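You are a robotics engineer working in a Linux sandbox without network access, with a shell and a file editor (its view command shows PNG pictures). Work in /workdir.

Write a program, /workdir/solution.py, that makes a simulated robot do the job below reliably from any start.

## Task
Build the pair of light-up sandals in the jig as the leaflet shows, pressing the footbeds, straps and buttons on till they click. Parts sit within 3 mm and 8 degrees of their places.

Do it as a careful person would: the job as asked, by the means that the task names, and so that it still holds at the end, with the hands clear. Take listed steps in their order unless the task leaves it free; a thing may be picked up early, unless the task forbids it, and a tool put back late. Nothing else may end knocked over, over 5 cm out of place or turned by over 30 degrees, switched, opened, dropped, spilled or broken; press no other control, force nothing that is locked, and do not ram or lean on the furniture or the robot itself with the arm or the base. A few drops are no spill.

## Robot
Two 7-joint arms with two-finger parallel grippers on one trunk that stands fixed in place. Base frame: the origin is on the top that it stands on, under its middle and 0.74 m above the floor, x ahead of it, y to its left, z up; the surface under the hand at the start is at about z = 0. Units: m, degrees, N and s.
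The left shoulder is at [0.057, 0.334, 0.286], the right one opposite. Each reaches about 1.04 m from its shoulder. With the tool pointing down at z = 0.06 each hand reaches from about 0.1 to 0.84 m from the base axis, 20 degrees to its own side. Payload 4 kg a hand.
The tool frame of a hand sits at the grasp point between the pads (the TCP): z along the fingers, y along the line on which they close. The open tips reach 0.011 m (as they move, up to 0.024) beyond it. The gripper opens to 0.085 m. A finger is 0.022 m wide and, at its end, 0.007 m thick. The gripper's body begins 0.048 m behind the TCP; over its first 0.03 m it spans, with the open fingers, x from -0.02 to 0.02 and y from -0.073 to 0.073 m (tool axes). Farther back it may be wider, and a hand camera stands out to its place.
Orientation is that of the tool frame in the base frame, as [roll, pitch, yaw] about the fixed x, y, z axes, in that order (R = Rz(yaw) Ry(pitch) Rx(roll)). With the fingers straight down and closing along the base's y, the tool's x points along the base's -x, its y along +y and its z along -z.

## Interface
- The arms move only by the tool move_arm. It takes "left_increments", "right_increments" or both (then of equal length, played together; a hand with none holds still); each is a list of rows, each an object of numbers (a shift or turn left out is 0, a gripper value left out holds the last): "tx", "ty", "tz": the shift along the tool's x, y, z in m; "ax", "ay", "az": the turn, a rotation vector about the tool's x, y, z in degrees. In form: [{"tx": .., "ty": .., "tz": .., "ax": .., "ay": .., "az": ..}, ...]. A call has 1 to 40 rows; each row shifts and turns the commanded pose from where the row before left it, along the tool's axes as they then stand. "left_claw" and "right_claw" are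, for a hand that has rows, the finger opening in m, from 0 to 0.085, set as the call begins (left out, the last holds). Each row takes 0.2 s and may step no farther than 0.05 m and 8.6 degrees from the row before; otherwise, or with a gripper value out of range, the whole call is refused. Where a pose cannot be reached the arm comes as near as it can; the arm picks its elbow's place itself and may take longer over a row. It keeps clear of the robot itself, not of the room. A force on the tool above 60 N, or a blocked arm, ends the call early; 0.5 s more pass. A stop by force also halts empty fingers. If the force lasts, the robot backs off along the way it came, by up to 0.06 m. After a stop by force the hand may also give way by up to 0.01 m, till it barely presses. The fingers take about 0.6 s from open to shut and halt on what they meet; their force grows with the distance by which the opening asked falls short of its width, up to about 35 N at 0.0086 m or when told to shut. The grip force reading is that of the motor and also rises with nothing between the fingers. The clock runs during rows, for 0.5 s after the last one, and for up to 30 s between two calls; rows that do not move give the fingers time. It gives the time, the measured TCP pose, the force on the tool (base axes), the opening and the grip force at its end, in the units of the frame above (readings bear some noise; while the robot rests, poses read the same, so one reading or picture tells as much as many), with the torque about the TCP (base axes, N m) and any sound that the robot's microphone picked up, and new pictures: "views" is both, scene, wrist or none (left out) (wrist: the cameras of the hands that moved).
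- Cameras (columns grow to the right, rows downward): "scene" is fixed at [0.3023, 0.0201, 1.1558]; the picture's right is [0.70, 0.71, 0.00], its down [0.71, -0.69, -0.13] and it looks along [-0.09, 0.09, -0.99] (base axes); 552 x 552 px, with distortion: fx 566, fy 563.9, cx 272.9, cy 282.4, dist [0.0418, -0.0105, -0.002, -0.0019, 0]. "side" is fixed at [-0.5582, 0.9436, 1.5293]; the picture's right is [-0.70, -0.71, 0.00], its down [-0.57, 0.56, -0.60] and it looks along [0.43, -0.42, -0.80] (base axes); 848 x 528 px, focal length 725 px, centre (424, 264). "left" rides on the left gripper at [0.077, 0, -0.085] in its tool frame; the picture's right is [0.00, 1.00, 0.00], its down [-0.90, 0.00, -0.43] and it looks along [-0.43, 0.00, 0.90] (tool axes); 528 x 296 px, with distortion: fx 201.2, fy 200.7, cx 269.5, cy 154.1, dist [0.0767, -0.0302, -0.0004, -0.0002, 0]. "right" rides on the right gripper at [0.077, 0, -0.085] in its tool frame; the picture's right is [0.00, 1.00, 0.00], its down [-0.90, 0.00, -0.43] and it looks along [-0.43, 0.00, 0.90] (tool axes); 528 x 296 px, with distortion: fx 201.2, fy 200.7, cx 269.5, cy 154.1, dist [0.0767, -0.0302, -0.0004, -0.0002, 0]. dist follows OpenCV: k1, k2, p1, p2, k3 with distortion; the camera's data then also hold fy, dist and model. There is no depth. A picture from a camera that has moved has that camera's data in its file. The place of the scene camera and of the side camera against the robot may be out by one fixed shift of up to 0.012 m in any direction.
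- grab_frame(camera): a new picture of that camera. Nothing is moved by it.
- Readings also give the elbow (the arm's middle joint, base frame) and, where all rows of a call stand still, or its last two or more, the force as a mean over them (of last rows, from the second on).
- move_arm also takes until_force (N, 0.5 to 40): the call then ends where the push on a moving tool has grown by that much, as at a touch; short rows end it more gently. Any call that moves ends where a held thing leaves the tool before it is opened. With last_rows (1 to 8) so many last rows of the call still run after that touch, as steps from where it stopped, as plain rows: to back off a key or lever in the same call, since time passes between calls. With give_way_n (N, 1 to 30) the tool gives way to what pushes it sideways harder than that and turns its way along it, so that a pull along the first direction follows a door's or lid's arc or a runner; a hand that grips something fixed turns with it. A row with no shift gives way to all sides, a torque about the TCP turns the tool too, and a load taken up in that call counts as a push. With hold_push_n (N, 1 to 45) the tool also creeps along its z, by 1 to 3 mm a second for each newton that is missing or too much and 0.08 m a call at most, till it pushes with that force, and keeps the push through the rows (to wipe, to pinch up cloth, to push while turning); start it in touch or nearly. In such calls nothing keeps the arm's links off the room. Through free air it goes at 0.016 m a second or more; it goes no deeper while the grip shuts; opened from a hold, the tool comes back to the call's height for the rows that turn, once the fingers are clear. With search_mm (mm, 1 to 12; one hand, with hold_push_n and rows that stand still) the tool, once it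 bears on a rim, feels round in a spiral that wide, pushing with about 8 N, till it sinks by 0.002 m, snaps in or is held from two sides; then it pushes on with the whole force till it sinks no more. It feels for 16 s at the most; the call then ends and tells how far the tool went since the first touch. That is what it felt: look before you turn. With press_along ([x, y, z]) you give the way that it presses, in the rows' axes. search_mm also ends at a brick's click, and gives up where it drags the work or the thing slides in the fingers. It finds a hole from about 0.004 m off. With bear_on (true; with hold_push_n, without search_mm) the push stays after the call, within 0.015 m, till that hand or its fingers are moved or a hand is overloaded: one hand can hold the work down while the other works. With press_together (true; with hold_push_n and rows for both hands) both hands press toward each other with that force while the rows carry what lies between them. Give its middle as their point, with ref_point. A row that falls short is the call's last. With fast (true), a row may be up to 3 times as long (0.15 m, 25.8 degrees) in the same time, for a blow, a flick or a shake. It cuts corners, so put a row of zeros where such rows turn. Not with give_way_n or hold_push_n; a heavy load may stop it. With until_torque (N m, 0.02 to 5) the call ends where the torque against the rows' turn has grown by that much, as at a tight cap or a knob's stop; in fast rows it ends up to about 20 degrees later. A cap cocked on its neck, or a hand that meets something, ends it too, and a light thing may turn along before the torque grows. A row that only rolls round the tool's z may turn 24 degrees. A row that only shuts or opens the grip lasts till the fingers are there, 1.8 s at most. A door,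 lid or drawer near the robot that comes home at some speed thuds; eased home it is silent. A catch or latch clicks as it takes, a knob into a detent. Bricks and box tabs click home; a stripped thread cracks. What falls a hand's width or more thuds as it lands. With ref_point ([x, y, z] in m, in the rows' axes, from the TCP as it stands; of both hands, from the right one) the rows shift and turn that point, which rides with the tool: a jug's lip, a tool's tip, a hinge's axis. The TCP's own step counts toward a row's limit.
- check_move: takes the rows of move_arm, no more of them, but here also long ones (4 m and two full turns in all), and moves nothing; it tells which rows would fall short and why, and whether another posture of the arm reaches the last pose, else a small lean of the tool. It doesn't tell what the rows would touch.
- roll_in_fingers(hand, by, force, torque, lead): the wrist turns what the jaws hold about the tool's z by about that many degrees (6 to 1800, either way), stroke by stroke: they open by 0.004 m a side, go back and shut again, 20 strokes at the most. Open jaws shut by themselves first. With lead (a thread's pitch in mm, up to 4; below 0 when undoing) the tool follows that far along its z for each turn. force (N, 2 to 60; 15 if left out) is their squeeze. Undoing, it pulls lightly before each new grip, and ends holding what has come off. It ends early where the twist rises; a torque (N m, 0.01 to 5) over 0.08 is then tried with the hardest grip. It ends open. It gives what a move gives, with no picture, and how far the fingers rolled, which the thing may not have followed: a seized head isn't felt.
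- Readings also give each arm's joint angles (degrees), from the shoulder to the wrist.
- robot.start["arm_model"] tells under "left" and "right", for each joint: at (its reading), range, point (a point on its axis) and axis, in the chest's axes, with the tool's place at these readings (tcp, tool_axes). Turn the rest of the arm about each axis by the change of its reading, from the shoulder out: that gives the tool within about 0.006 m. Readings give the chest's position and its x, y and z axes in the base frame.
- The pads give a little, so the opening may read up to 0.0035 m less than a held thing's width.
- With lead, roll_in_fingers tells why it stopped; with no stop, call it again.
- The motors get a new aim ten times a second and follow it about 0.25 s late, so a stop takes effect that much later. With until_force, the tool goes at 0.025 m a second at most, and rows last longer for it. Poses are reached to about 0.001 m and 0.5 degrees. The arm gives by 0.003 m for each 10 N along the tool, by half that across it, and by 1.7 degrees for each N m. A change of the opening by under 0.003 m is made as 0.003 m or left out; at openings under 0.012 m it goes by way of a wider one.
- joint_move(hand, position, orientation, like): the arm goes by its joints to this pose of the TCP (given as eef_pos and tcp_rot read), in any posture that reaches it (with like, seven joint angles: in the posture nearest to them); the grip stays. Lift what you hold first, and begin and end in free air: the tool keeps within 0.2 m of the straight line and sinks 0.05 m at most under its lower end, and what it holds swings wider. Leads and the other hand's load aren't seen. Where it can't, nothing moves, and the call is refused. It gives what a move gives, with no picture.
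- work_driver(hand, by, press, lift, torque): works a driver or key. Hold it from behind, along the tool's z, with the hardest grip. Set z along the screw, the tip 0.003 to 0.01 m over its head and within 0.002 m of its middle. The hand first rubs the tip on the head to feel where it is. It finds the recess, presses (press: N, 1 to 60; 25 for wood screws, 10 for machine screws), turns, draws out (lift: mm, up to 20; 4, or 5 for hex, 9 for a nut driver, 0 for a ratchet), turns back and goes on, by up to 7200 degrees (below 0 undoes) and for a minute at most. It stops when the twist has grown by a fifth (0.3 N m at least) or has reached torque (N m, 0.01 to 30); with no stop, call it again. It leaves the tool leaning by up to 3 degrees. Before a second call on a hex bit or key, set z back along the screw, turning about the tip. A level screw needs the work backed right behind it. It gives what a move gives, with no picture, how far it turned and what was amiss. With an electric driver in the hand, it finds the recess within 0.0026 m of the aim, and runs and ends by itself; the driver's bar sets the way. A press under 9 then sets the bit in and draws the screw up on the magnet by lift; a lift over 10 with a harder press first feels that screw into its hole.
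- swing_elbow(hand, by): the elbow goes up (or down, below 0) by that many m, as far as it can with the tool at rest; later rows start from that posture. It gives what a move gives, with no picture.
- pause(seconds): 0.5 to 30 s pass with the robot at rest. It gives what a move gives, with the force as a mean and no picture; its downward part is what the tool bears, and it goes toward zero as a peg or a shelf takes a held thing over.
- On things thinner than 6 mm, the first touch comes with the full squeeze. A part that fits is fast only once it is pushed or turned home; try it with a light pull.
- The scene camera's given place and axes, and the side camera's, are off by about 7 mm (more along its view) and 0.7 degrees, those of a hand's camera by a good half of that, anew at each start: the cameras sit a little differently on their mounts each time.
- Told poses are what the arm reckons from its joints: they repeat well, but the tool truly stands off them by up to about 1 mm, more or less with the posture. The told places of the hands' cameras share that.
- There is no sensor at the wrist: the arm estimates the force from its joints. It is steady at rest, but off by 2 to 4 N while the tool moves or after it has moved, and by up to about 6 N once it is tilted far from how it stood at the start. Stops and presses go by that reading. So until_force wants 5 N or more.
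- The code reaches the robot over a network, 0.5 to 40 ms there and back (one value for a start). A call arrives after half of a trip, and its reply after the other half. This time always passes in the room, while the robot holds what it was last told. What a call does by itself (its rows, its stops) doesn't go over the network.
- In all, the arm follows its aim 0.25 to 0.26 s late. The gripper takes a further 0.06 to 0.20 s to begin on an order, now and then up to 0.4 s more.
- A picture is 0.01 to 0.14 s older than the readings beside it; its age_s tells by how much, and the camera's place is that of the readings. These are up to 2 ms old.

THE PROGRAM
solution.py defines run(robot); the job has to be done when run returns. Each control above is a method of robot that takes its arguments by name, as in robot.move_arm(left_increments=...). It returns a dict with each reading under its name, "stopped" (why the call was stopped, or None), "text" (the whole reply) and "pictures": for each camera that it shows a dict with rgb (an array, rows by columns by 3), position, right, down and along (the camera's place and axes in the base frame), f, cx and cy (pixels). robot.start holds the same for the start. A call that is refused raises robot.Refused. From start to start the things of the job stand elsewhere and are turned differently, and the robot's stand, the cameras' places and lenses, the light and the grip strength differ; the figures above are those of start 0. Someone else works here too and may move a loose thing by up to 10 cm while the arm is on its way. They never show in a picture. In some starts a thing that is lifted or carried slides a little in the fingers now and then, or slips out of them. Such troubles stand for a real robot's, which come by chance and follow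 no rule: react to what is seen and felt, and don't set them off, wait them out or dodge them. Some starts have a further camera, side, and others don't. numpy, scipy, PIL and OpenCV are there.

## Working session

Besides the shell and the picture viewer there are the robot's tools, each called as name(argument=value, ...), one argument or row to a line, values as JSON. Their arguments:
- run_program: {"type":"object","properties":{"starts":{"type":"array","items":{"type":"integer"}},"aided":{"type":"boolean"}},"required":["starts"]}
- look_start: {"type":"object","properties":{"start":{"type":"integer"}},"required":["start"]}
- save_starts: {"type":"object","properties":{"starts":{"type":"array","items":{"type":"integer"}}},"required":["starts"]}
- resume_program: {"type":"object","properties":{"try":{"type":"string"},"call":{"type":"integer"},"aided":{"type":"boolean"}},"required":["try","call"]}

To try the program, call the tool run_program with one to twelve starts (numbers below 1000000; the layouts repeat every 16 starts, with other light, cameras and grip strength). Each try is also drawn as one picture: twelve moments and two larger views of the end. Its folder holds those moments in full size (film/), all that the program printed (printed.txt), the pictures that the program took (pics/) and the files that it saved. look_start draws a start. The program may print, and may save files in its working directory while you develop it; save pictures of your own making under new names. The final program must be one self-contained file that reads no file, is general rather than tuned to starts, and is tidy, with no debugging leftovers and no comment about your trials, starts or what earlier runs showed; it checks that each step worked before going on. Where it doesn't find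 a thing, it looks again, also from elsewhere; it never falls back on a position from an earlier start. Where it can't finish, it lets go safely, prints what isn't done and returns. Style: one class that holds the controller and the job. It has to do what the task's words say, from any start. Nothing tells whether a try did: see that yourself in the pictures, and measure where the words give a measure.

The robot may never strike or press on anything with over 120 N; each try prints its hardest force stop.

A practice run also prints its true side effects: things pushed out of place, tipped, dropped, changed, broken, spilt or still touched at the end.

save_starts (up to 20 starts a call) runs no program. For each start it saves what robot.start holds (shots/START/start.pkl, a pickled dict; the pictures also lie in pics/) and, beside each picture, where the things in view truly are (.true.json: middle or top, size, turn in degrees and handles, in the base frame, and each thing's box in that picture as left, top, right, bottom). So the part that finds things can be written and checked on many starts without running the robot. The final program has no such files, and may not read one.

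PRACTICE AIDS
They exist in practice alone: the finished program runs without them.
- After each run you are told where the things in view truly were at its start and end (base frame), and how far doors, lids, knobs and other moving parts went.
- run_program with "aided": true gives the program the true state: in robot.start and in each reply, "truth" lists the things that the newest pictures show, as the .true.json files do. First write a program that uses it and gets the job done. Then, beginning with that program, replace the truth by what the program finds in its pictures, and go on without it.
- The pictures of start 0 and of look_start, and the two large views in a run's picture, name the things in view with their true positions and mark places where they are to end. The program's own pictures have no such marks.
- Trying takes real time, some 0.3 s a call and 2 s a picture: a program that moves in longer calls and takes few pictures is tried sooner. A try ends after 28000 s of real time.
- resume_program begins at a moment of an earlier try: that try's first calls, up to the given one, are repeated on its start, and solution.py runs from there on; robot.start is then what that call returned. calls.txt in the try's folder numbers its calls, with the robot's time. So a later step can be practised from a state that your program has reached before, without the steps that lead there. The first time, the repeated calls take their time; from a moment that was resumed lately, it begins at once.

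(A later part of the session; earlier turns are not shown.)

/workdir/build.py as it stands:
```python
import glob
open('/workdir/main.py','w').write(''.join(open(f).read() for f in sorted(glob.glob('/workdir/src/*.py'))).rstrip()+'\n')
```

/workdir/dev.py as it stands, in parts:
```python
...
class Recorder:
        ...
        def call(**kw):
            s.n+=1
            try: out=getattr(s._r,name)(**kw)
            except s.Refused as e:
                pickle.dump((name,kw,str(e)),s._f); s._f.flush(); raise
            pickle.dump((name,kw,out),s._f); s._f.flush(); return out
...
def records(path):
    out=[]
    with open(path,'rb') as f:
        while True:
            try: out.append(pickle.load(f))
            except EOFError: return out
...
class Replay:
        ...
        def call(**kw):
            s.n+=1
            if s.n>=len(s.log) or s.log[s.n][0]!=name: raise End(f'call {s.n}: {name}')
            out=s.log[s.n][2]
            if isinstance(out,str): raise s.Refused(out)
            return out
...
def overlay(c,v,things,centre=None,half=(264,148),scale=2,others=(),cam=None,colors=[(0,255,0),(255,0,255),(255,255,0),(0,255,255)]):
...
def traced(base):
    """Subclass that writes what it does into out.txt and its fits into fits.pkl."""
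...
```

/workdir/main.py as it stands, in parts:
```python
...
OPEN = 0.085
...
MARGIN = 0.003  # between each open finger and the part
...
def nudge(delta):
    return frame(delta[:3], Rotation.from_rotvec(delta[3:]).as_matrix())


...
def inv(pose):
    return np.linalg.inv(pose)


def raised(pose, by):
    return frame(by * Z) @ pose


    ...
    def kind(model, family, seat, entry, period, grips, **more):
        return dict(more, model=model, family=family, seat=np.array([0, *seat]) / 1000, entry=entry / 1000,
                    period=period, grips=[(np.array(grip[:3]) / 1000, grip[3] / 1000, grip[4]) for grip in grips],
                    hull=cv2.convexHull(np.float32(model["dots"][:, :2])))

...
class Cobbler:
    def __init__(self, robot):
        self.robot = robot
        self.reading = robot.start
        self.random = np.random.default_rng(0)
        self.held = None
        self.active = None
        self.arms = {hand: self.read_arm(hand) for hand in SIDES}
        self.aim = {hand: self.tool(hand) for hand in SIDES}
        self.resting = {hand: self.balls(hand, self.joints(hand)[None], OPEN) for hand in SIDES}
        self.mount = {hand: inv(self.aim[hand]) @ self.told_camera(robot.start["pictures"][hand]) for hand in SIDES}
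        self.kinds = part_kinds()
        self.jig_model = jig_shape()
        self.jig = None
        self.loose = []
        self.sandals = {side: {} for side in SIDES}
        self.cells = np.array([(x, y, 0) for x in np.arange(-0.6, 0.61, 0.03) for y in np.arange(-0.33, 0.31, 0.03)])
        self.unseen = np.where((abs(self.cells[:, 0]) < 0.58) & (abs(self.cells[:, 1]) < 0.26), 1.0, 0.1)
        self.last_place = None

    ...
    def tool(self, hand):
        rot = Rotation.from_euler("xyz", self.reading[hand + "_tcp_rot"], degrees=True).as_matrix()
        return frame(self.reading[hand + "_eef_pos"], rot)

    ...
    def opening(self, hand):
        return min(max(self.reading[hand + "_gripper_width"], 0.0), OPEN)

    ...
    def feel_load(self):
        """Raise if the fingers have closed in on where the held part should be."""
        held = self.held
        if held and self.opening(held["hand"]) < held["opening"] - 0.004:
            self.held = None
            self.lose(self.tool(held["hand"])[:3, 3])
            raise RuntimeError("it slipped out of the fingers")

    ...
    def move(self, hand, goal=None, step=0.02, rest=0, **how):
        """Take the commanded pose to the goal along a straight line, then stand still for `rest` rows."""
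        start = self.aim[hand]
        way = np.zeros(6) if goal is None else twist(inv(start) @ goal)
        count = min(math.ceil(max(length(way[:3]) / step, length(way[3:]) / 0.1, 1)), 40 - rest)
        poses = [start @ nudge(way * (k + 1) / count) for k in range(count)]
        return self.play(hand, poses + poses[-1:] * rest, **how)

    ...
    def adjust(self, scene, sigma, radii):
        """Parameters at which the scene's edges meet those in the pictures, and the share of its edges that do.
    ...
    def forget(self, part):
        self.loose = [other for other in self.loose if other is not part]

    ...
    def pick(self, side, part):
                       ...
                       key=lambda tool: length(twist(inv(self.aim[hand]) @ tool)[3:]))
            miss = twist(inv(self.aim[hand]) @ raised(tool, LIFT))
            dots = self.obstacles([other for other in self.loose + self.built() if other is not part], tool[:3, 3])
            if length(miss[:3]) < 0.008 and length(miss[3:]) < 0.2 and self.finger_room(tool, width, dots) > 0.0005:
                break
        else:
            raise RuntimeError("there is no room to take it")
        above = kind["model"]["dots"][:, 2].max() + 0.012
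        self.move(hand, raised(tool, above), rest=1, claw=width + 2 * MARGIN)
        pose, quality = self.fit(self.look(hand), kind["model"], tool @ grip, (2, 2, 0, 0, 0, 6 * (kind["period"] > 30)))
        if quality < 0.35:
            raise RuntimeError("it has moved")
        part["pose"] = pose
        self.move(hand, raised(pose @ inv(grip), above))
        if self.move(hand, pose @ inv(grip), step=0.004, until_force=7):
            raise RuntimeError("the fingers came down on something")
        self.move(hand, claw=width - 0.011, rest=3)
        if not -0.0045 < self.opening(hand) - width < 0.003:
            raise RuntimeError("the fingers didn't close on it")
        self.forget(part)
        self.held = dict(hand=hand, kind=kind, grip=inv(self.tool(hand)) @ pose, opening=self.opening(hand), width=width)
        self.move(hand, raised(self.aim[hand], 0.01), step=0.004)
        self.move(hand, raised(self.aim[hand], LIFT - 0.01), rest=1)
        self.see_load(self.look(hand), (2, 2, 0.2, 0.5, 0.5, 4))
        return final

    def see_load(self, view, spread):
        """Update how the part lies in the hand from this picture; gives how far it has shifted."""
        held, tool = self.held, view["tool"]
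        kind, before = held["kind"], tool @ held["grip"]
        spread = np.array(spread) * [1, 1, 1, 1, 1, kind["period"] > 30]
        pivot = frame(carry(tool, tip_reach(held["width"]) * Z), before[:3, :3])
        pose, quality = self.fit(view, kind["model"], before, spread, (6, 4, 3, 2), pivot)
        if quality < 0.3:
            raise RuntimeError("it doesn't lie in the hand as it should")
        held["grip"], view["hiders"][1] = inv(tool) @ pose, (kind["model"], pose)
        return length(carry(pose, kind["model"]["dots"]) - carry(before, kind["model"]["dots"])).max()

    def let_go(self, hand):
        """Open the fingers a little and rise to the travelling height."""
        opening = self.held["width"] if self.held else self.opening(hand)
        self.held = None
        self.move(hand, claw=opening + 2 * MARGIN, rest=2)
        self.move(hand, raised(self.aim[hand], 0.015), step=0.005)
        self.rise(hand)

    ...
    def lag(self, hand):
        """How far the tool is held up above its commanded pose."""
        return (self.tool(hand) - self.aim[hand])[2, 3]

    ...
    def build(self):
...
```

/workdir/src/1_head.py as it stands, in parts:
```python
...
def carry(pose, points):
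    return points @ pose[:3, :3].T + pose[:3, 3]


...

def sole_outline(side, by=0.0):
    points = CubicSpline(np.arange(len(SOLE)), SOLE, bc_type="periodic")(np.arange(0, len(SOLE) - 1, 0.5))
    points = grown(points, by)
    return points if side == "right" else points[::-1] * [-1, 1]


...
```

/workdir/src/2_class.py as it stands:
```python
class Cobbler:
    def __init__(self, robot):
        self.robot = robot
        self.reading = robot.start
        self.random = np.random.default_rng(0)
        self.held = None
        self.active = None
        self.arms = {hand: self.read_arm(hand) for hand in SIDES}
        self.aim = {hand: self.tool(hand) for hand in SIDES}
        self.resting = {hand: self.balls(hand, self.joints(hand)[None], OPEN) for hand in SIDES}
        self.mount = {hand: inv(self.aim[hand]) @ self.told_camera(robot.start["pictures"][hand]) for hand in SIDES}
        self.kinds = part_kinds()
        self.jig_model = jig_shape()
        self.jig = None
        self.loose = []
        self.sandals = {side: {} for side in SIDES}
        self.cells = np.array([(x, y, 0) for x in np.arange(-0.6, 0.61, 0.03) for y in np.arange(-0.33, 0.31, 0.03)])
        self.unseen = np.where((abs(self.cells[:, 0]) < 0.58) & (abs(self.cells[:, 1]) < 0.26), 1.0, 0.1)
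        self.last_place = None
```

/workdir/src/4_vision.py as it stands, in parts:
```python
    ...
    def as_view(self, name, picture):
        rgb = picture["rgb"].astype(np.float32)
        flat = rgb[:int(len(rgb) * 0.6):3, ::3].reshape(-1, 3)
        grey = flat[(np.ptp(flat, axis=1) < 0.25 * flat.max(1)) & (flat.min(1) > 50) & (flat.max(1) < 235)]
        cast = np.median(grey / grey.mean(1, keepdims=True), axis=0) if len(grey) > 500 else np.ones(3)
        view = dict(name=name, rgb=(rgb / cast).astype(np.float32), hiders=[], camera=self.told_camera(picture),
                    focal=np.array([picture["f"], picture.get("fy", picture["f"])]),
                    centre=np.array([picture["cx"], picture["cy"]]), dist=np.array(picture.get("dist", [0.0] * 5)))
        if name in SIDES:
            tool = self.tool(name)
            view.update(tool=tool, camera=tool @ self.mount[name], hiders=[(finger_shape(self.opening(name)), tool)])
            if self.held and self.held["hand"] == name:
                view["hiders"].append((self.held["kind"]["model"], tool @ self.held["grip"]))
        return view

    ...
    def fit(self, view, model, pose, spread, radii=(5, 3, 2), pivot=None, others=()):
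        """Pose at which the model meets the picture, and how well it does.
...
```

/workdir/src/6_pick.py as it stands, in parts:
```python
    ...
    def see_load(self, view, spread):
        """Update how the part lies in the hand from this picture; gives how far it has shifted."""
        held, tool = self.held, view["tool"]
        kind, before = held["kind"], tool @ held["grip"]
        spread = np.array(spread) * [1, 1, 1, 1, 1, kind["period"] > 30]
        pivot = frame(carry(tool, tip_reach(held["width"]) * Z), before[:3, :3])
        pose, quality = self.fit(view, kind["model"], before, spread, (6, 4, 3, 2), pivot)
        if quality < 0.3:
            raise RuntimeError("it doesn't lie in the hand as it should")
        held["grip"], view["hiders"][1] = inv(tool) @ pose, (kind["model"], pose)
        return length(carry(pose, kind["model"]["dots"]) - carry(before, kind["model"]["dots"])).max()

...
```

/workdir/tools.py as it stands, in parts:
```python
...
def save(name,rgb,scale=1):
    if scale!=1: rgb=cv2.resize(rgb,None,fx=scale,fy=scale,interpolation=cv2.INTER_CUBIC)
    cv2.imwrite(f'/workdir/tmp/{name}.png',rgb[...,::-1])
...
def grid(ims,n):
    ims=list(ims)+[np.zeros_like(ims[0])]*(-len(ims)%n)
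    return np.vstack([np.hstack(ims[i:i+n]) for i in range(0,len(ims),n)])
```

```bash
cd /workdir && head -48 runs/009_start4/out.txt | cut -c1-190; tail -12 runs/009_start4/out.txt | cut -c1-190
```

```text
   0    0.0 r   0  > travel right [ 329.8 -329.9  450. ] yaw 180 lean 0
   1    3.9 r   2  > travel left [280.1  -32.   156.98] yaw 180 lean 0
   3    7.2 r   6  > travel left [268.   -19.9  156.98] yaw -90 lean 0
   5   12.6 r  10  > travel left [268.   -44.1  156.98] yaw 90 lean 0
   7   22.4 r  21  > travel right [288.2  -29.93 156.5 ] yaw 180 lean 0
   7   22.4 r  21    > travel left [304.5  444.21 450.  ] yaw -155 lean 0
  11   37.4 r  31  > travel right [276.11 -17.84 156.5 ] yaw -90 lean 0
  13   51.8 r  40  > travel right [276.11 -42.03 156.5 ] yaw 90 lean 0
  15   62.0 r  49  > install ==== left left outsole
  15   62.0 r  49    > pick [277.82 146.09] -105 worth 0.61
  15   62.0 r  49      > travel right [274.92 146.87 135.33] yaw 165 lean 0
  18   70.8 r  56      pick r z55.3 err [-0.22 -0.25  0.07] F [-2.3, 1.3, 1.7] w72.0 g 0.0 
  19   70.8 r  56      fit pick q0.98 d [-0.08  0.29  0.  ] [ 0.    0.   -0.01] at [278.62 145.67   0.  ] -105.2
  20   71.6 r  57      pick r z55.7 err [-0.63 -0.16  0.47] F [-2.2, 1.3, 1.7] w72.0 g 0.1 
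  21   73.7 r  58      pick r z25.7 err [-0.23  0.04  0.37] F [-0.1, 0.3, 2.0] w72.0 g 0.0 
  22   75.4 r  60      pick r z27.3 err [-0.23  0.34  1.97] F [-0.1, -0.2, 4.0] w56.0 g 5.2 
  22   75.4 r  60    NOTE left outsole for the left sandal: the fingers didn't close on it
  23   76.8 r  62    let_go r z25.6 err [-0.13 -0.06  0.27] F [0.3, -0.3, 1.9] w62.4 g 1.7 
  24   77.9 r  63    let_go r z41.1 err [-0.23 -0.16  0.77] F [-0.2, -0.1, -1.0] w62.1 g 0.8 
  25   79.6 r  65    rise r z128.2 err [-0.63 -0.46  0.51] F [-0.9, 1.8, 0.4] w62.1 g 1.3 
  25   79.6 r  65    > pick [278.62 145.67] -105 worth 0.74
  25   79.6 r  65      > travel right [275.73 146.46 135.33] yaw 165 lean 0
  27   81.8 r  68      pick r z135.1 err [ 0.67  0.14 -0.23] F [-1.5, 1.6, 0.2] w84.8 g 0.1 {'heard': 'thud'}
  29   84.0 r  70      pick r z55.4 err [0.05 0.18 0.17] F [-0.9, -0.3, 1.2] w72.0 g 0.0 
  30   84.0 r  71      fit pick q0.98 d [-0.1 -0.   0. ] [ 0.   -0.    0.01] at [280.67 146.66   0.  ] -104.7
  31   84.7 r  71      pick r z55.7 err [-0.07  0.28  0.47] F [-0.9, -0.3, 1.1] w72.0 g 0.0 
  32   86.9 r  73      pick r z25.8 err [-0.07  0.28  0.47] F [-1.5, 0.5, 1.6] w72.0 g 0.0 
  33   88.4 r  75      pick r z26.8 err [0.03 0.48 1.47] F [-0.3, 0.7, 4.0] w56.8 g 5.2 
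  33   88.4 r  75    NOTE left outsole for the left sandal: the fingers didn't close on it
  34   89.7 r  77    let_go r z25.6 err [0.13 0.38 0.27] F [-0.4, 0.5, 2.7] w63.7 g 0.4 
  35   91.0 r  80    let_go r z41.0 err [0.13 0.18 0.67] F [-1.5, 1.5, -2.2] w63.7 g 0.9 
  36   92.8 r  83    rise r z127.7 err [-0.27  0.28  0.26] F [-2.5, 1.2, -0.9] w63.7 g 0.4 
  36   92.8 r  83    > pick [280.67 146.66] -105 worth 0.72
  36   92.8 r  83      > travel right [277.77 147.42 135.33] yaw 165 lean 0
  38   94.8 r  87      pick r z135.7 err [-0.17  0.18  0.37] F [-1.2, 0.5, 0.2] w85.1 g 0.1 {'heard': 'thud'}
  40   96.9 r  90      pick r z54.8 err [-0.37 -0.18 -0.43] F [-1.3, 1.8, 1.8] w71.2 g 0.0 
  41   96.9 r  91      fit pick q0.99 d [-0.2   0.18  0.  ] [0.   0.   0.07] at [283.11 148.9   -0.  ] -102.2
  42   97.7 r  91      pick r z55.3 err [-0.48 -0.13  0.07] F [-1.3, 1.8, 2.0] w71.2 g 0.0 
  43   99.8 r  94      pick r z25.9 err [-0.18 -0.23  0.57] F [-0.9, -1.0, 1.8] w71.2 g 0.0 
  44  101.3 r  96      pick r z27.6 err [0.02 0.27 2.27] F [-2.4, -1.2, 5.4] w56.3 g 6.4 
  44  101.3 r  96    NOTE left outsole for the left sandal: the fingers didn't close on it
  45  103.1 r  99    let_go r z27.5 err [-0.08  0.17  2.17] F [-1.7, 0.1, 1.1] w63.2 g 1.0 
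  46  104.4 r 101    let_go r z40.8 err [0.02 0.27 0.47] F [-1.1, -1.4, -0.3] w63.2 g 1.4 
  47  106.1 r 104    rise r z128.4 err [0.12 0.17 1.11] F [-1.1, 0.7, -1.2] w63.2 g 0.3 
  47  106.1 r 104    > pick [283.11 148.9 ] -102 worth 0.68
  47  106.1 r 104      > travel right [280.18 149.53 135.33] yaw 168 lean 0
  49  108.3 r 106      pick r z135.3 err [ 0.22  0.47 -0.03] F [-0.5, 1.1, 0.0] w85.1 g 0.1 {'heard': 'thud'}
  51  110.5 r 109      pick r z55.2 err [-0.07 -0.44 -0.03] F [-1.4, 0.7, 0.0] w72.0 g 0.0 
 138  218.3 r 237      > travel right [305.63 173.1  135.33] yaw -172 lean 0
 141  224.3 r 245      pick r z55.3 err [-0.15  0.06  0.07] F [-0.8, 0.7, 0.4] w72.0 g 0.1 
 142  224.3 r 245      fit pick q0.97 d [-0.37  0.25  0.  ] [0.   0.   0.01] at [308.91 173.57  -0.  ] -81.7
 143  225.1 r 246      pick r z55.1 err [-0.15 -0.44 -0.13] F [-0.7, 0.6, 0.4] w72.0 g 0.0 
 144  227.2 r 248      pick r z25.6 err [ 0.15 -0.34  0.27] F [-0.3, 1.5, 1.5] w72.0 g 0.0 
 145  229.1 r 252      pick r z26.4 err [ 0.25 -0.04  1.07] F [-0.4, 2.3, 4.1] w56.8 g 4.9 
 145  229.1 r 252    NOTE left outsole for the left sandal: the fingers didn't close on it
 146  230.5 r 253    let_go r z25.4 err [ 0.15 -0.44  0.07] F [-1.7, 1.6, 0.0] w63.7 g 0.4 
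 147  231.8 r 255    let_go r z41.5 err [-0.25 -0.34  1.17] F [-1.7, 1.4, -0.1] w63.7 g 0.8 
 148  233.5 r 257    rise r z127.4 err [0.45 0.16 0.49] F [-0.3, 1.7, 0.6] w63.7 g 0.4 
 148  233.5 r 257  > travel right [ 329.8 -329.9  450. ] yaw 180 lean 0
 149  236.8 r 261  NOTE not done: left outsole of the left sandal, right outsole of the right sandal, light module of the left sandal, light module of the right sandal, arch shank of the lef
```

View /workdir/runs/009_start4/film.png

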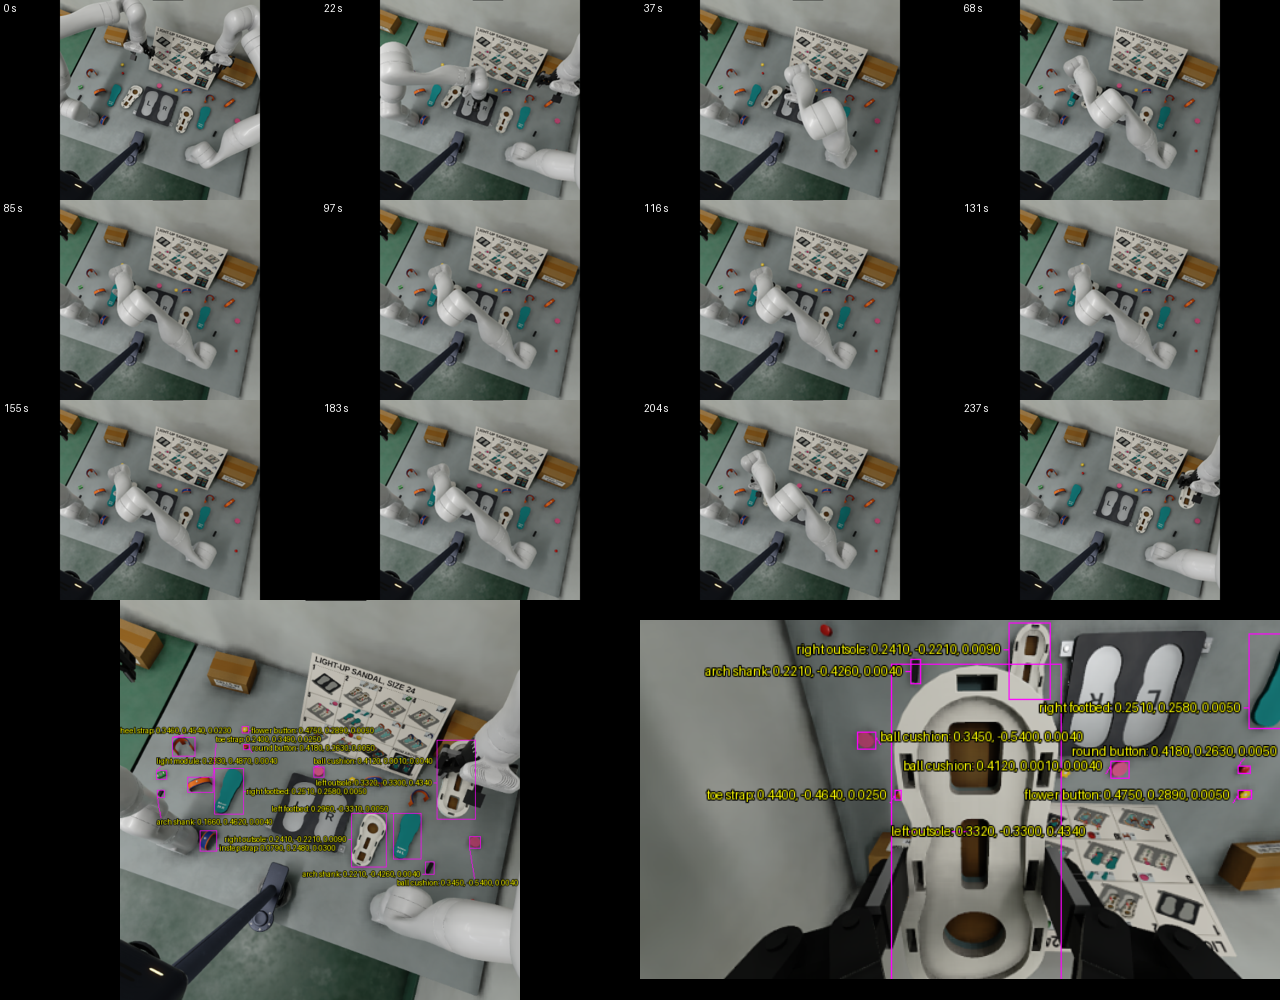

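```bash
cd /workdir && python3 - <<'E'
import dev
L=dev.records('runs/009_start4/log.pkl')
for i in (22,23,27):
    n,kw,out=L[i]; print(i,n,{k:(v if not isinstance(v,list) else len(v)) for k,v in kw.items()}); print('\n'.join(l for l in out['text'].split('\n') if not l.startswith(('left','chest'))))
E
ls runs/009_start4/pics | wc -l
```

```text
22 move_arm {'right_increments': 4, 'right_claw': 0.05450000000000001}
time: 75.4
right_eef_pos: [0.2755, 0.1468, 0.0273]
right_tcp_rot: [180.0, 0.3, 164.8]
right_contact_force: [-0.1, -0.2, 4.0]
right_mean force: [-0.2, -0.06, 3.45]
right_wrist_torque: [-0.05, -0.34, -0.04]
right_gripper_width: 0.056
right_finger_force: 5.2
right_joint angles: [-101.6, -50.1, -154.0, 89.4, -27.1, 46.7, 123.0]
right_elbow: [0.1079, -0.0081, 0.554]
right joints allow a turn about the tool's z of: [320.0, -70.0]
23 move_arm {'right_increments': 3, 'right_claw': 0.062}
time: 76.8
right_eef_pos: [0.2756, 0.1464, 0.0256]
right_tcp_rot: [180.0, 0.3, 164.8]
right_contact_force: [0.3, -0.3, 1.9]
right_mean force: [0.11, -0.35, 2.45]
right_wrist_torque: [0.22, -0.14, 0.04]
right_gripper_width: 0.0624
right_finger_force: 1.7
right_joint angles: [-101.6, -50.2, -154.1, 89.5, -27.2, 46.6, 123.1]
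right_elbow: [0.1081, -0.0081, 0.5532]
right joints allow a turn about the tool's z of: [320.0, -70.0]
27 move_arm {'right_increments': 1, 'right_claw': 0.085}
time: 81.8
right_eef_pos: [0.2764, 0.1466, 0.1351]
right_tcp_rot: [180.0, -0.1, 164.7]
right_contact_force: [-1.5, 1.6, 0.2]
right_mean force: [-1.53, 1.53, 0.01]
right_wrist_torque: [-0.1, -0.41, -0.13]
right_gripper_width: 0.0848
right_finger_force: 0.1
right_joint angles: [-104.1, -39.7, -158.0, 84.5, -16.3, 59.0, 114.7]
right_elbow: [0.109, -0.0629, 0.6082]
right joints allow a turn about the tool's z of: [320.0, -70.0]
heard: thud
70
```

```bash
cd /workdir && python3 - <<'E'
p='src/6_pick.py'; s=open(p).read()
s=s.replace('''        self.move(hand, claw=width - 0.011, rest=3)
        if not -0.0045 < self.opening(hand) - width < 0.003:
            raise RuntimeError("the fingers didn't close on it")
        self.forget(part)
        self.held = dict(hand=hand, kind=kind, grip=inv(self.tool(hand)) @ pose, opening=self.opening(hand), width=width)
''','''        self.grasp(hand, width)
        self.forget(part)
        self.held = dict(hand=hand, kind=kind, grip=inv(self.tool(hand)) @ pose, width=width)
''')
s=s.replace('''        self.move(hand, raised(tool, above), rest=1, claw=width + 2 * MARGIN)
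''','''        self.straddle = width + 2 * MARGIN
        self.move(hand, raised(tool, above), rest=1, claw=self.straddle)
''')
s=s.replace('''        opening = self.held["width"] if self.held else self.opening(hand)
        self.held = None
        self.move(hand, claw=opening + 2 * MARGIN, rest=2)
''','''        self.held = None
        self.move(hand, claw=max(self.straddle, self.opening(hand)), rest=2)
''')
s=s.replace('''    def see_load(''','''    def grasp(self, hand, width):
        self.move(hand, claw=width - 0.011, rest=3)
        if self.reading[hand + "_finger_force"] < 2.5 or self.opening(hand) > width + 0.003:
            raise RuntimeError("the fingers didn't close on it")

    def see_load(''')
open(p,'w').write(s)
p='src/3_motion.py'; s=open(p).read()
s=s.replace('''self.opening(held["hand"]) < held["opening"] - 0.004:''','''self.reading[held["hand"] + "_finger_force"] < 1.5:''')
open(p,'w').write(s)
p='src/2_class.py'; s=open(p).read()
s=s.replace('''        self.held = None
''','''        self.held = None
        self.straddle = OPEN
''')
open(p,'w').write(s)
E
python3 build.py; cat > solution.py <<'E'
import sys; sys.path.insert(0,'/workdir')
from main import *
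import dev
class Probe(Cobbler):
    def grasp(self,hand,width):
        for k in range(1,6):
            self.move(hand,claw=max(width-0.0035*k,0),rest=3)
            if self.reading[hand+'_finger_force']>25 or width-self.opening(hand)>0.010: break
        if self.reading[hand + "_finger_force"] < 2.5: raise RuntimeError('no grip')
    def press(self,hand,kind,home):
        if kind['drop']: return Cobbler.press(self,hand,kind,home)
        for _ in range(30):
            self.move(hand,raised(self.aim[hand],-0.001),rest=1)
            if self.lag(hand)>(0.012 if kind['click'] else 0.003): break
        self.move(hand, raised(self.aim[hand], max(self.lag(hand) - 0.0005, 0)), step=0.004)
    def note(self,*a):
        if a[0]!='fitted:':
            self.bad=getattr(self,'bad',0)+1
            if self.bad>6: raise SystemExit
        Cobbler.note(self,*a)
def run(robot):
    try: dev.traced(Probe)(dev.Recorder(robot)).build()
    except SystemExit: pass
E
```

```text
(no output)
```

run_program(
  starts=[4],
)

```text
start 4: the program ran to its end; ended at 273 s after 166 calls; force stops 0; side effects: as sole l is still touched; picture: runs/010_start4/film.png
truly, at the start (base frame, m): left outsole middle [0.277, 0.146, 0.009], turned -105.0 degrees; light module middle [0.233, 0.487, 0.004], turned -132.0 degrees; arch shank middle [0.166, 0.462, 0.004], turned -95.0 degrees; ball cushion middle [0.412, 0.001, 0.004], turned -57.0 degrees; right outsole middle [0.241, -0.221, 0.009], turned -95.0 degrees; arch shank middle [0.221, -0.426, 0.004], turned -102.0 degrees; ball cushion middle [0.345, -0.54, 0.004], turned 91.0 degrees; left footbed middle [0.296, -0.331, 0.005], turned -93.0 degrees; toe strap middle [0.24, 0.349, 0.025], turned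 -49.0 degrees; flower button middle [0.475, 0.289, 0.005], turned 29.0 degrees; instep strap middle [0.079, 0.248, 0.03], turned 173.0 degrees; round button middle [0.418, 0.263, 0.005], turned -20.0 degrees; heel strap middle [0.346, 0.454, 0.023], turned 127.0 degrees; right footbed middle [0.251, 0.258, 0.005], turned -90.0 degrees; toe strap middle [0.44, -0.464, 0.025], turned -35.0 degrees; flower button middle [0.418, -0.114, 0.005], turned -41.0 degrees
truly, at the end (base frame, m): left outsole middle [0.275, 0.025, 0.119], turned -91.0 degrees; light module middle [0.233, 0.487, 0.004], turned -132.0 degrees; arch shank middle [0.166, 0.462, 0.004], turned -95.0 degrees; ball cushion middle [0.412, 0.001, 0.004], turned -57.0 degrees; right outsole middle [0.241, -0.221, 0.009], turned -95.0 degrees; light module middle [0.123, -0.419, 0.004], turned 166.0 degrees; arch shank middle [0.221, -0.426, 0.004], turned -102.0 degrees; ball cushion middle [0.345, -0.54, 0.004], turned 91.0 degrees; left footbed middle [0.296, -0.331, 0.005], turned -93.0 degrees; toe strap middle [0.24, 0.349, 0.025], turned -49.0 degrees; flower button middle [0.475, 0.289, 0.005], turned 29.0 degrees; instep strap middle [0.079, 0.248, 0.03], turned 173.0 degrees; round button middle [0.418, 0.263, 0.005], turned -20.0 degrees; heel strap middle [0.346, 0.454, 0.023], turned 127.0 degrees; right footbed middle [0.251, 0.258, 0.005], turned -90.0 degrees; toe strap middle [0.44, -0.464, 0.025], turned -35.0 degrees
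[84 s] #28 left outsole for the left sandal: it doesn't lie in the hand as it should
[114 s] #51 left outsole for the left sandal: it doesn't lie in the hand as it should
[146 s] #74 left outsole for the left sandal: it doesn't lie in the hand as it should
[178 s] #97 left outsole for the left sandal: it doesn't lie in the hand as it should
[210 s] #120 left outsole for the left sandal: it doesn't lie in the hand as it should
[241 s] #143 left outsole for the left sandal: it doesn't lie in the hand as it should
```

```bash
cd /workdir && cat > fv.py <<'E'
"""fv.py run call [call...] : overlays of the fits made at these calls"""
import sys,glob,pickle,cv2,types,numpy as np,dev,tools,main
from main import *
run=glob.glob(f'runs/{sys.argv[1]}*')[0]; F=dev.records(run+'/fits.pkl'); c=Cobbler.__new__(Cobbler); ims=[]
opts=[a for a in sys.argv[2:] if '=' in a]; o=dict(a.split('=') for a in opts)
L=dev.records(run+'/log.pkl')
for n in [int(a) for a in sys.argv[2:] if '=' not in a]:
    fs=[f for f in F if f['n']==n]; rgb=L[n][2]['pictures'][L[n][1]['camera']]['rgb'].astype(np.float32)
    if not fs: ims.append(cv2.resize(rgb.astype(np.uint8),None,fx=1.5,fy=1.5)); continue
    v=dict(fs[0]['view'],rgb=rgb); sc=float(o.get('s',1.5)); half=(396/sc,222/sc)
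    things=[] if 'raw' in o else [(f['model'],f['pose']) for f in fs]
    im=dev.overlay(c,v,things,centre=None if sc==1.5 else fs[0]['pose'][:3,3],half=half,scale=sc,others=[*v['hiders'],*fs[-1]['others']])
    cv2.putText(im,f"{n} "+' '.join(f"{f['who']} {f['q']:.2f}" for f in fs),(5,15),0,0.5,(255,255,0)); ims.append(im[:444,:792])
tools.save('a',tools.grid(ims,min(2,len(ims))))
E
sed -n 9,45p runs/010_start4/out.txt | cut -c1-170; python3 fv.py 010 19 28
```

```text
  15   61.9 r  46  > install ==== left left outsole
  15   61.9 r  46    > pick [278.11 146.41] -105 worth 0.61
  15   61.9 r  46      > travel right [275.22 147.2  135.33] yaw 165 lean 0
  18   71.8 r  52      pick r z54.6 err [ 0.12 -0.34 -0.63] F [-0.6, 1.0, 1.0] w72.0 g 0.0 
  19   71.8 r  53      fit pick q0.98 d [-0.32  0.22  0.  ] [ 0.    0.   -0.03] at [278.57 145.7    0.  ] -105.3
  20   72.6 r  54      pick r z55.1 err [-0.28 -0.39 -0.13] F [-0.5, 1.0, 1.0] w72.0 g 0.0 
  21   74.7 r  55      pick r z25.6 err [-0.18  0.01  0.27] F [0.0, -0.1, 2.9] w72.0 g 0.2 
  22   76.2 r  57      grasp r z26.1 err [-0.08  0.11  0.77] F [-0.2, 0.3, 4.1] w62.7 g 1.4 
  23   77.7 r  58      grasp r z26.1 err [0.02 0.11 0.77] F [-0.6, 0.0, 5.6] w59.5 g 3.0 
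  24   79.2 r  60      grasp r z26.4 err [0.22 0.11 1.07] F [-0.6, -0.1, 6.0] w56.3 g 5.6 
  25   80.8 r  62      grasp r z26.8 err [0.32 0.21 1.47] F [-0.7, 0.4, 5.9] w53.6 g 7.3 
  26   81.9 r  64      pick r z35.7 err [-0.38  0.21  0.37] F [-0.6, 1.2, -0.7] w53.6 g 6.7 
  27   83.6 r  65      pick r z135.7 err [ 0.42 -0.39  0.37] F [-0.7, 1.0, -0.7] w53.6 g 6.5 
  28   83.6 r  66      fit see_load q0.24 d [1.21 0.21 0.06] [-0.48 -0.23 -2.49] at [278.58 143.93 108.96] -107.7
  28   83.6 r  66    NOTE left outsole for the left sandal: it doesn't lie in the hand as it should
  28   83.6 r  66    > set_aside 
  28   83.6 r  68      > travel right [303.7  149.47 136.8 ] yaw 180 lean 0
  31   88.9 r  75      set_aside r z39.0 err [ 0.5  -0.17  0.2 ] F [-1.6, 0.6, 2.4] w53.6 g 6.8 
  32   91.5 r  78      set_aside r z27.0 err [0. 0. 0.] F [-0.2, 0.7, 2.2] w53.6 g 7.4 {'stopped': "stopped in row 9 (right hand): the force on the tool changed by as muc
  33   93.0 r  80      let_go r z26.9 err [ 0.   0.1 -0.1] F [0.0, 1.0, 1.9] w72.0 g 0.1 
  34   94.1 r  81      let_go r z42.4 err [0.7 0.2 0.4] F [-0.8, 0.9, -0.2] w72.0 g 0.2 
  35   95.8 r  82      rise r z125.7 err [0.1 0.  0.2] F [-0.6, 1.0, 0.1] w72.0 g 0.1 
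  35   95.8 r  82    > pick [306.44 149.18] -90 worth 1.00
  35   95.8 r  82      > travel right [303.44 149.18 135.33] yaw 180 lean 0
  37   98.2 r  83      pick r z135.3 err [-0.44 -0.18 -0.03] F [-1.6, 2.0, 0.1] w85.1 g 0.0 
  39  100.4 r  85      pick r z54.9 err [-0.29 -0.21 -0.33] F [-1.8, 1.5, 1.8] w72.0 g 0.0 
  40  100.4 r  86      fit pick q0.97 d [-0.26 -0.04 -0.  ] [-0.    0.    0.02] at [306.25 149.37  -0.  ] -90.0
  41  101.2 r  86      pick r z54.8 err [-0.25 -0.47 -0.43] F [-1.9, 1.5, 1.9] w72.0 g 0.2 
  42  103.3 r  87      pick r z25.8 err [-0.25  0.43  0.47] F [-1.8, 0.5, 2.6] w72.0 g 0.3 
  43  105.0 r  89      grasp r z26.2 err [-0.15  0.43  0.87] F [-0.5, 0.7, 3.3] w62.7 g 1.3 
  44  106.5 r  91      grasp r z26.4 err [-0.15  0.43  1.07] F [-0.7, 0.3, 4.6] w59.5 g 3.2 
  45  108.1 r  93      grasp r z26.7 err [-0.15  0.33  1.37] F [-0.5, 0.0, 5.4] w56.3 g 5.1 
  46  109.6 r  95      grasp r z27.4 err [0.35 0.33 2.07] F [-0.6, -0.2, 5.6] w53.6 g 8.2 
  47  110.7 r  96      pick r z36.0 err [-0.05 -0.37  0.67] F [-1.2, 0.9, -1.4] w53.6 g 6.5 
  48  112.6 r  98      pick r z135.6 err [ 0.55 -0.17  0.27] F [-1.4, 0.8, -0.6] w53.6 g 7.1 
  49  112.6 r  99      fit see_load q0.32 d [1.5  1.   0.07] [ 0.19  0.18 -0.04] at [307.26 147.42 108.24] -90.0
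  49  112.6 r  99    > place 
```

View /workdir/tmp/a.png

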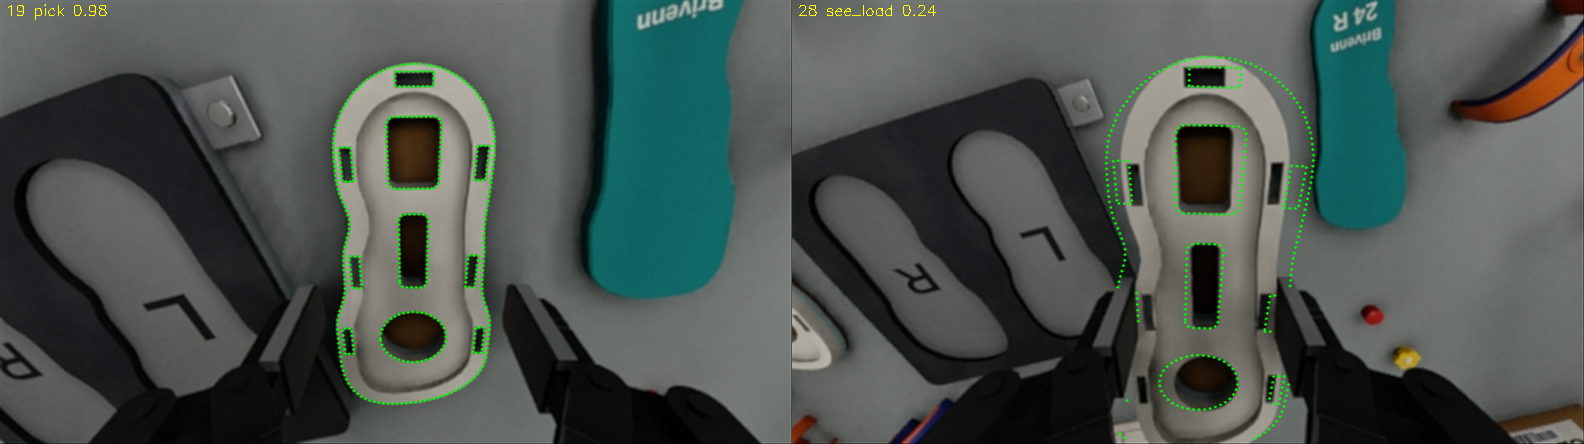

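```bash
cd /workdir && cat > t6.py <<'E'
import sys,glob,numpy as np,dev,tools
from main import *
run=glob.glob(f'runs/{sys.argv[1]}*')[0]; F=dev.records(run+'/fits.pkl'); L=dev.records(run+'/log.pkl'); c=Cobbler.__new__(Cobbler); ims=[]
for f in F:
    if f['who']!='see_load' or (len(sys.argv)>2 and str(f['n']) not in sys.argv[2:]): continue
    n=f['n']; h=f['view']['name']; v=dict(f['view'],rgb=L[n][2]['pictures'][h]['rgb'].astype(np.float32))
    r=[l[2] for l in L[:n] if 'left_eef_pos' in l[2]][-1]; w=r[h+'_gripper_width']
    P=f['before']; s0=w/0.0655
    def pose(d): return P@nudge(d[:6])@np.diag([s0+d[6],1+d[7],1+d[8],1])
    d,q=c.adjust(lambda d:[(v,v['camera'],f['model'],pose(d),v['hiders'][:1])],np.array([.002,.002,.0003,.01,.01,.05,.05,.03,.1]),(6,4,3,2,2))
    print(n,w,r[h+'_finger_force'],'q%.2f'%q,d[:3]*1e3,np.degrees(d[3:6]),'scale',np.round([s0+d[6],1+d[7],1+d[8]],3).tolist(),'w/scale',round(w/(s0+d[6])*1e3,1))
    ims.append(dev.overlay(c,v,[(f['model'],pose(d))],scale=1.5,others=v['hiders'][:1]))
tools.save('a',tools.grid(ims[:2],2))
E
python3 t6.py 010
```

```text
28 0.0536 6.5 q0.93 [-0.3   0.05 -0.  ] [-0.05  0.37  0.32] scale [0.813, 0.997, 1.034] w/scale 65.9
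49 0.0536 7.1 q0.92 [-0.32  0.62  0.01] [0.02 0.28 0.37] scale [0.816, 0.998, 1.045] w/scale 65.7
51 0.0536 6.6 q0.93 [-1.81 -0.34 -0.  ] [-0.28  0.12  0.42] scale [0.817, 0.999, 1.037] w/scale 65.6
72 0.0541 6.6 q0.92 [-0.37  0.13  0.  ] [-0.05  0.2   0.31] scale [0.823, 0.998, 1.039] w/scale 65.7
74 0.0541 6.0 q0.92 [-2.08 -0.33 -0.  ] [-0.19  0.19  0.48] scale [0.824, 0.999, 1.034] w/scale 65.7
95 0.0536 6.7 q0.94 [-0.39  0.13  0.  ] [-0.04  0.19  0.06] scale [0.815, 0.999, 1.035] w/scale 65.8
97 0.0536 6.4 q0.92 [-1.74 -0.27 -0.  ] [-0.1   0.1  -0.28] scale [0.815, 0.998, 1.024] w/scale 65.8
118 0.0531 6.8 q0.93 [-0.48 -0.13 -0.  ] [-0.    0.38  0.28] scale [0.813, 0.996, 1.042] w/scale 65.3
120 0.0531 7.0 q0.94 [-1.84 -0.43 -0.01] [-0.03  0.26 -0.12] scale [0.813, 0.996, 1.038] w/scale 65.3
141 0.0541 7.0 q0.92 [-0.48  0.2   0.01] [0.07 0.39 0.4 ] scale [0.826, 0.999, 1.034] w/scale 65.5
143 0.0541 6.7 q0.93 [-1.82 -0.25 -0.  ] [-0.07  0.18  0.32] scale [0.825, 0.999, 1.026] w/scale 65.6
164 0.0536 7.0 q0.91 [ 0.17 -0.29 -0.  ] [-0.07 -0.    0.12] scale [0.816, 0.998, 1.033] w/scale 65.7
166 0.0536 7.1 q0.93 [-1.44 -0.37 -0.01] [-0.15 -0.12 -0.49] scale [0.816, 0.998, 1.033] w/scale 65.7
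```

View /workdir/tmp/a.png

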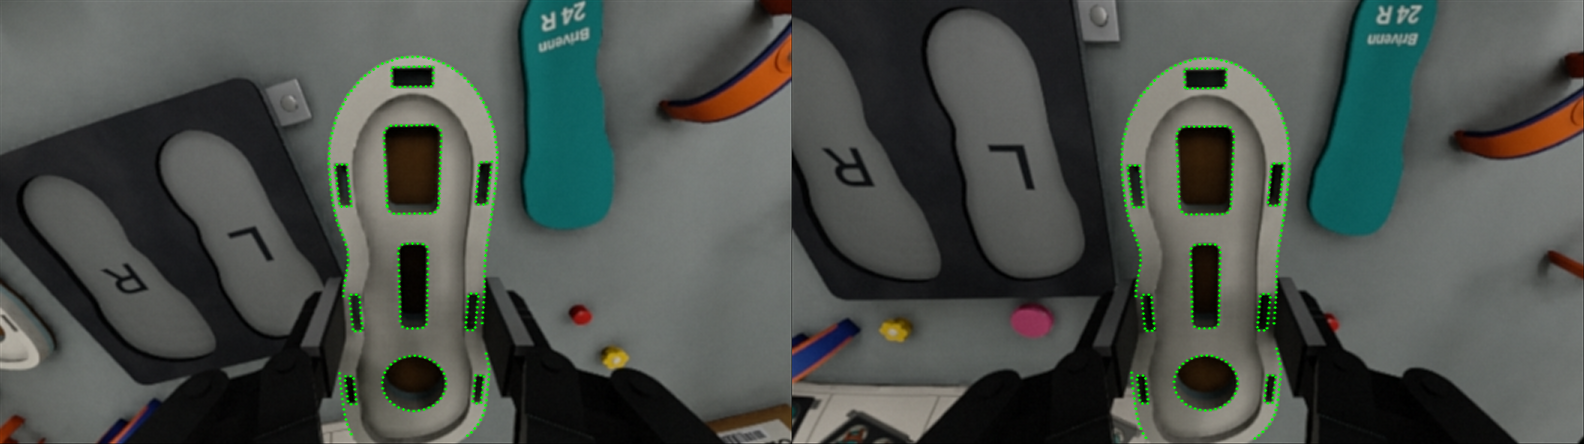

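```bash
cd /workdir && python3 - <<'E'
p='src/1_head.py'; s=open(p).read()
s=s.replace('''def sole_outline(''','''def squashed(model, grip, share):
    """The model as it looks in this grip when the fingers have squeezed it to a share of its width."""
    squeeze = inv(grip) @ np.diag([1, share, 1, 1]) @ grip
    return dict(model, **{key: carry(squeeze, model[key]) for key in ("quads", "rims", "dots")})


def sole_outline(''',1)
open(p,'w').write(s)
p='src/6_pick.py'; s=open(p).read()
s=s.replace('''        self.held = dict(hand=hand, kind=kind, grip=inv(self.tool(hand)) @ pose, width=width)
''','''        grip = inv(self.tool(hand)) @ pose
        share = min((self.opening(hand) + 0.0001 * self.reading[hand + "_finger_force"]) / width, 1)
        self.held = dict(hand=hand, kind=kind, grip=grip, width=width, model=squashed(kind["model"], grip, share))
''')
s=s.replace('''pose, quality = self.fit(view, kind["model"], before, spread, (6, 4, 3, 2), pivot)''','''pose, quality = self.fit(view, held["model"], before, spread, (6, 4, 3, 2), pivot)''')
s=s.replace('''inv(tool) @ pose, (kind["model"], pose)''','''inv(tool) @ pose, (held["model"], pose)''')
open(p,'w').write(s)
p='src/4_vision.py'; s=open(p).read()
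s=s.replace('''(self.held["kind"]["model"], tool @''','''(self.held["model"], tool @''')
open(p,'w').write(s)
E
python3 build.py; sed -i "s/or width-self.opening(hand)>0.010/or width-self.opening(hand)>0.008/" solution.py
```

```text
(no output)
```

run_program(
  starts=[4],
)

```text
start 4: the program ran to its end; ended at 314 s after 197 calls; force stops 0; side effects: as sole r is still touched; picture: runs/011_start4/film.png
truly, at the start (base frame, m): left outsole middle [0.277, 0.146, 0.009], turned -105.0 degrees; light module middle [0.233, 0.487, 0.004], turned -132.0 degrees; arch shank middle [0.166, 0.462, 0.004], turned -95.0 degrees; ball cushion middle [0.412, 0.001, 0.004], turned -57.0 degrees; right outsole middle [0.241, -0.221, 0.009], turned -95.0 degrees; arch shank middle [0.221, -0.426, 0.004], turned -102.0 degrees; ball cushion middle [0.345, -0.54, 0.004], turned 91.0 degrees; left footbed middle [0.296, -0.331, 0.005], turned -93.0 degrees; toe strap middle [0.24, 0.349, 0.025], turned -49.0 degrees; flower button middle [0.475, 0.289, 0.005], turned 29.0 degrees; instep strap middle [0.079, 0.248, 0.03], turned 173.0 degrees; round button middle [0.418, 0.263, 0.005], turned -20.0 degrees; heel strap middle [0.346, 0.454, 0.023], turned 127.0 degrees; right footbed middle [0.251, 0.258, 0.005], turned -90.0 degrees; toe strap middle [0.44, -0.464, 0.025], turned -35.0 degrees; flower button middle [0.418, -0.114, 0.005], turned -41.0 degrees
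truly, at the end (base frame, m): left outsole middle [0.276, 0.023, 0.019], turned -90.0 degrees; light module middle [0.233, 0.487, 0.004], turned -132.0 degrees; arch shank middle [0.166, 0.462, 0.004], turned -95.0 degrees; ball cushion middle [0.412, 0.001, 0.004], turned -57.0 degrees; right outsole middle [0.277, -0.085, 0.12], turned -90.0 degrees; light module middle [0.123, -0.419, 0.004], turned 166.0 degrees; arch shank middle [0.221, -0.426, 0.004], turned -102.0 degrees; ball cushion middle [0.345, -0.54, 0.004], turned 91.0 degrees; left footbed middle [0.296, -0.331, 0.005], turned -93.0 degrees; toe strap middle [0.24, 0.349, 0.025], turned -49.0 degrees; flower button middle [0.475, 0.289, 0.005], turned 29.0 degrees; instep strap middle [0.079, 0.248, 0.03], turned 173.0 degrees; round button middle [0.418, 0.263, 0.005], turned -20.0 degrees; heel strap middle [0.346, 0.454, 0.023], turned 127.0 degrees; right footbed middle [0.251, 0.258, 0.005], turned -90.0 degrees; toe strap middle [0.44, -0.464, 0.025], turned -35.0 degrees
[131 s] #65 right outsole for the right sandal: its seat isn't where it should be
[161 s] #87 right outsole for the right sandal: its seat isn't where it should be
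[192 s] #109 right outsole for the right sandal: its seat isn't where it should be
[223 s] #131 right outsole for the right sandal: its seat isn't where it should be
[253 s] #153 right outsole for the right sandal: its seat isn't where it should be
[284 s] #175 right outsole for the right sandal: its seat isn't where it should be
```

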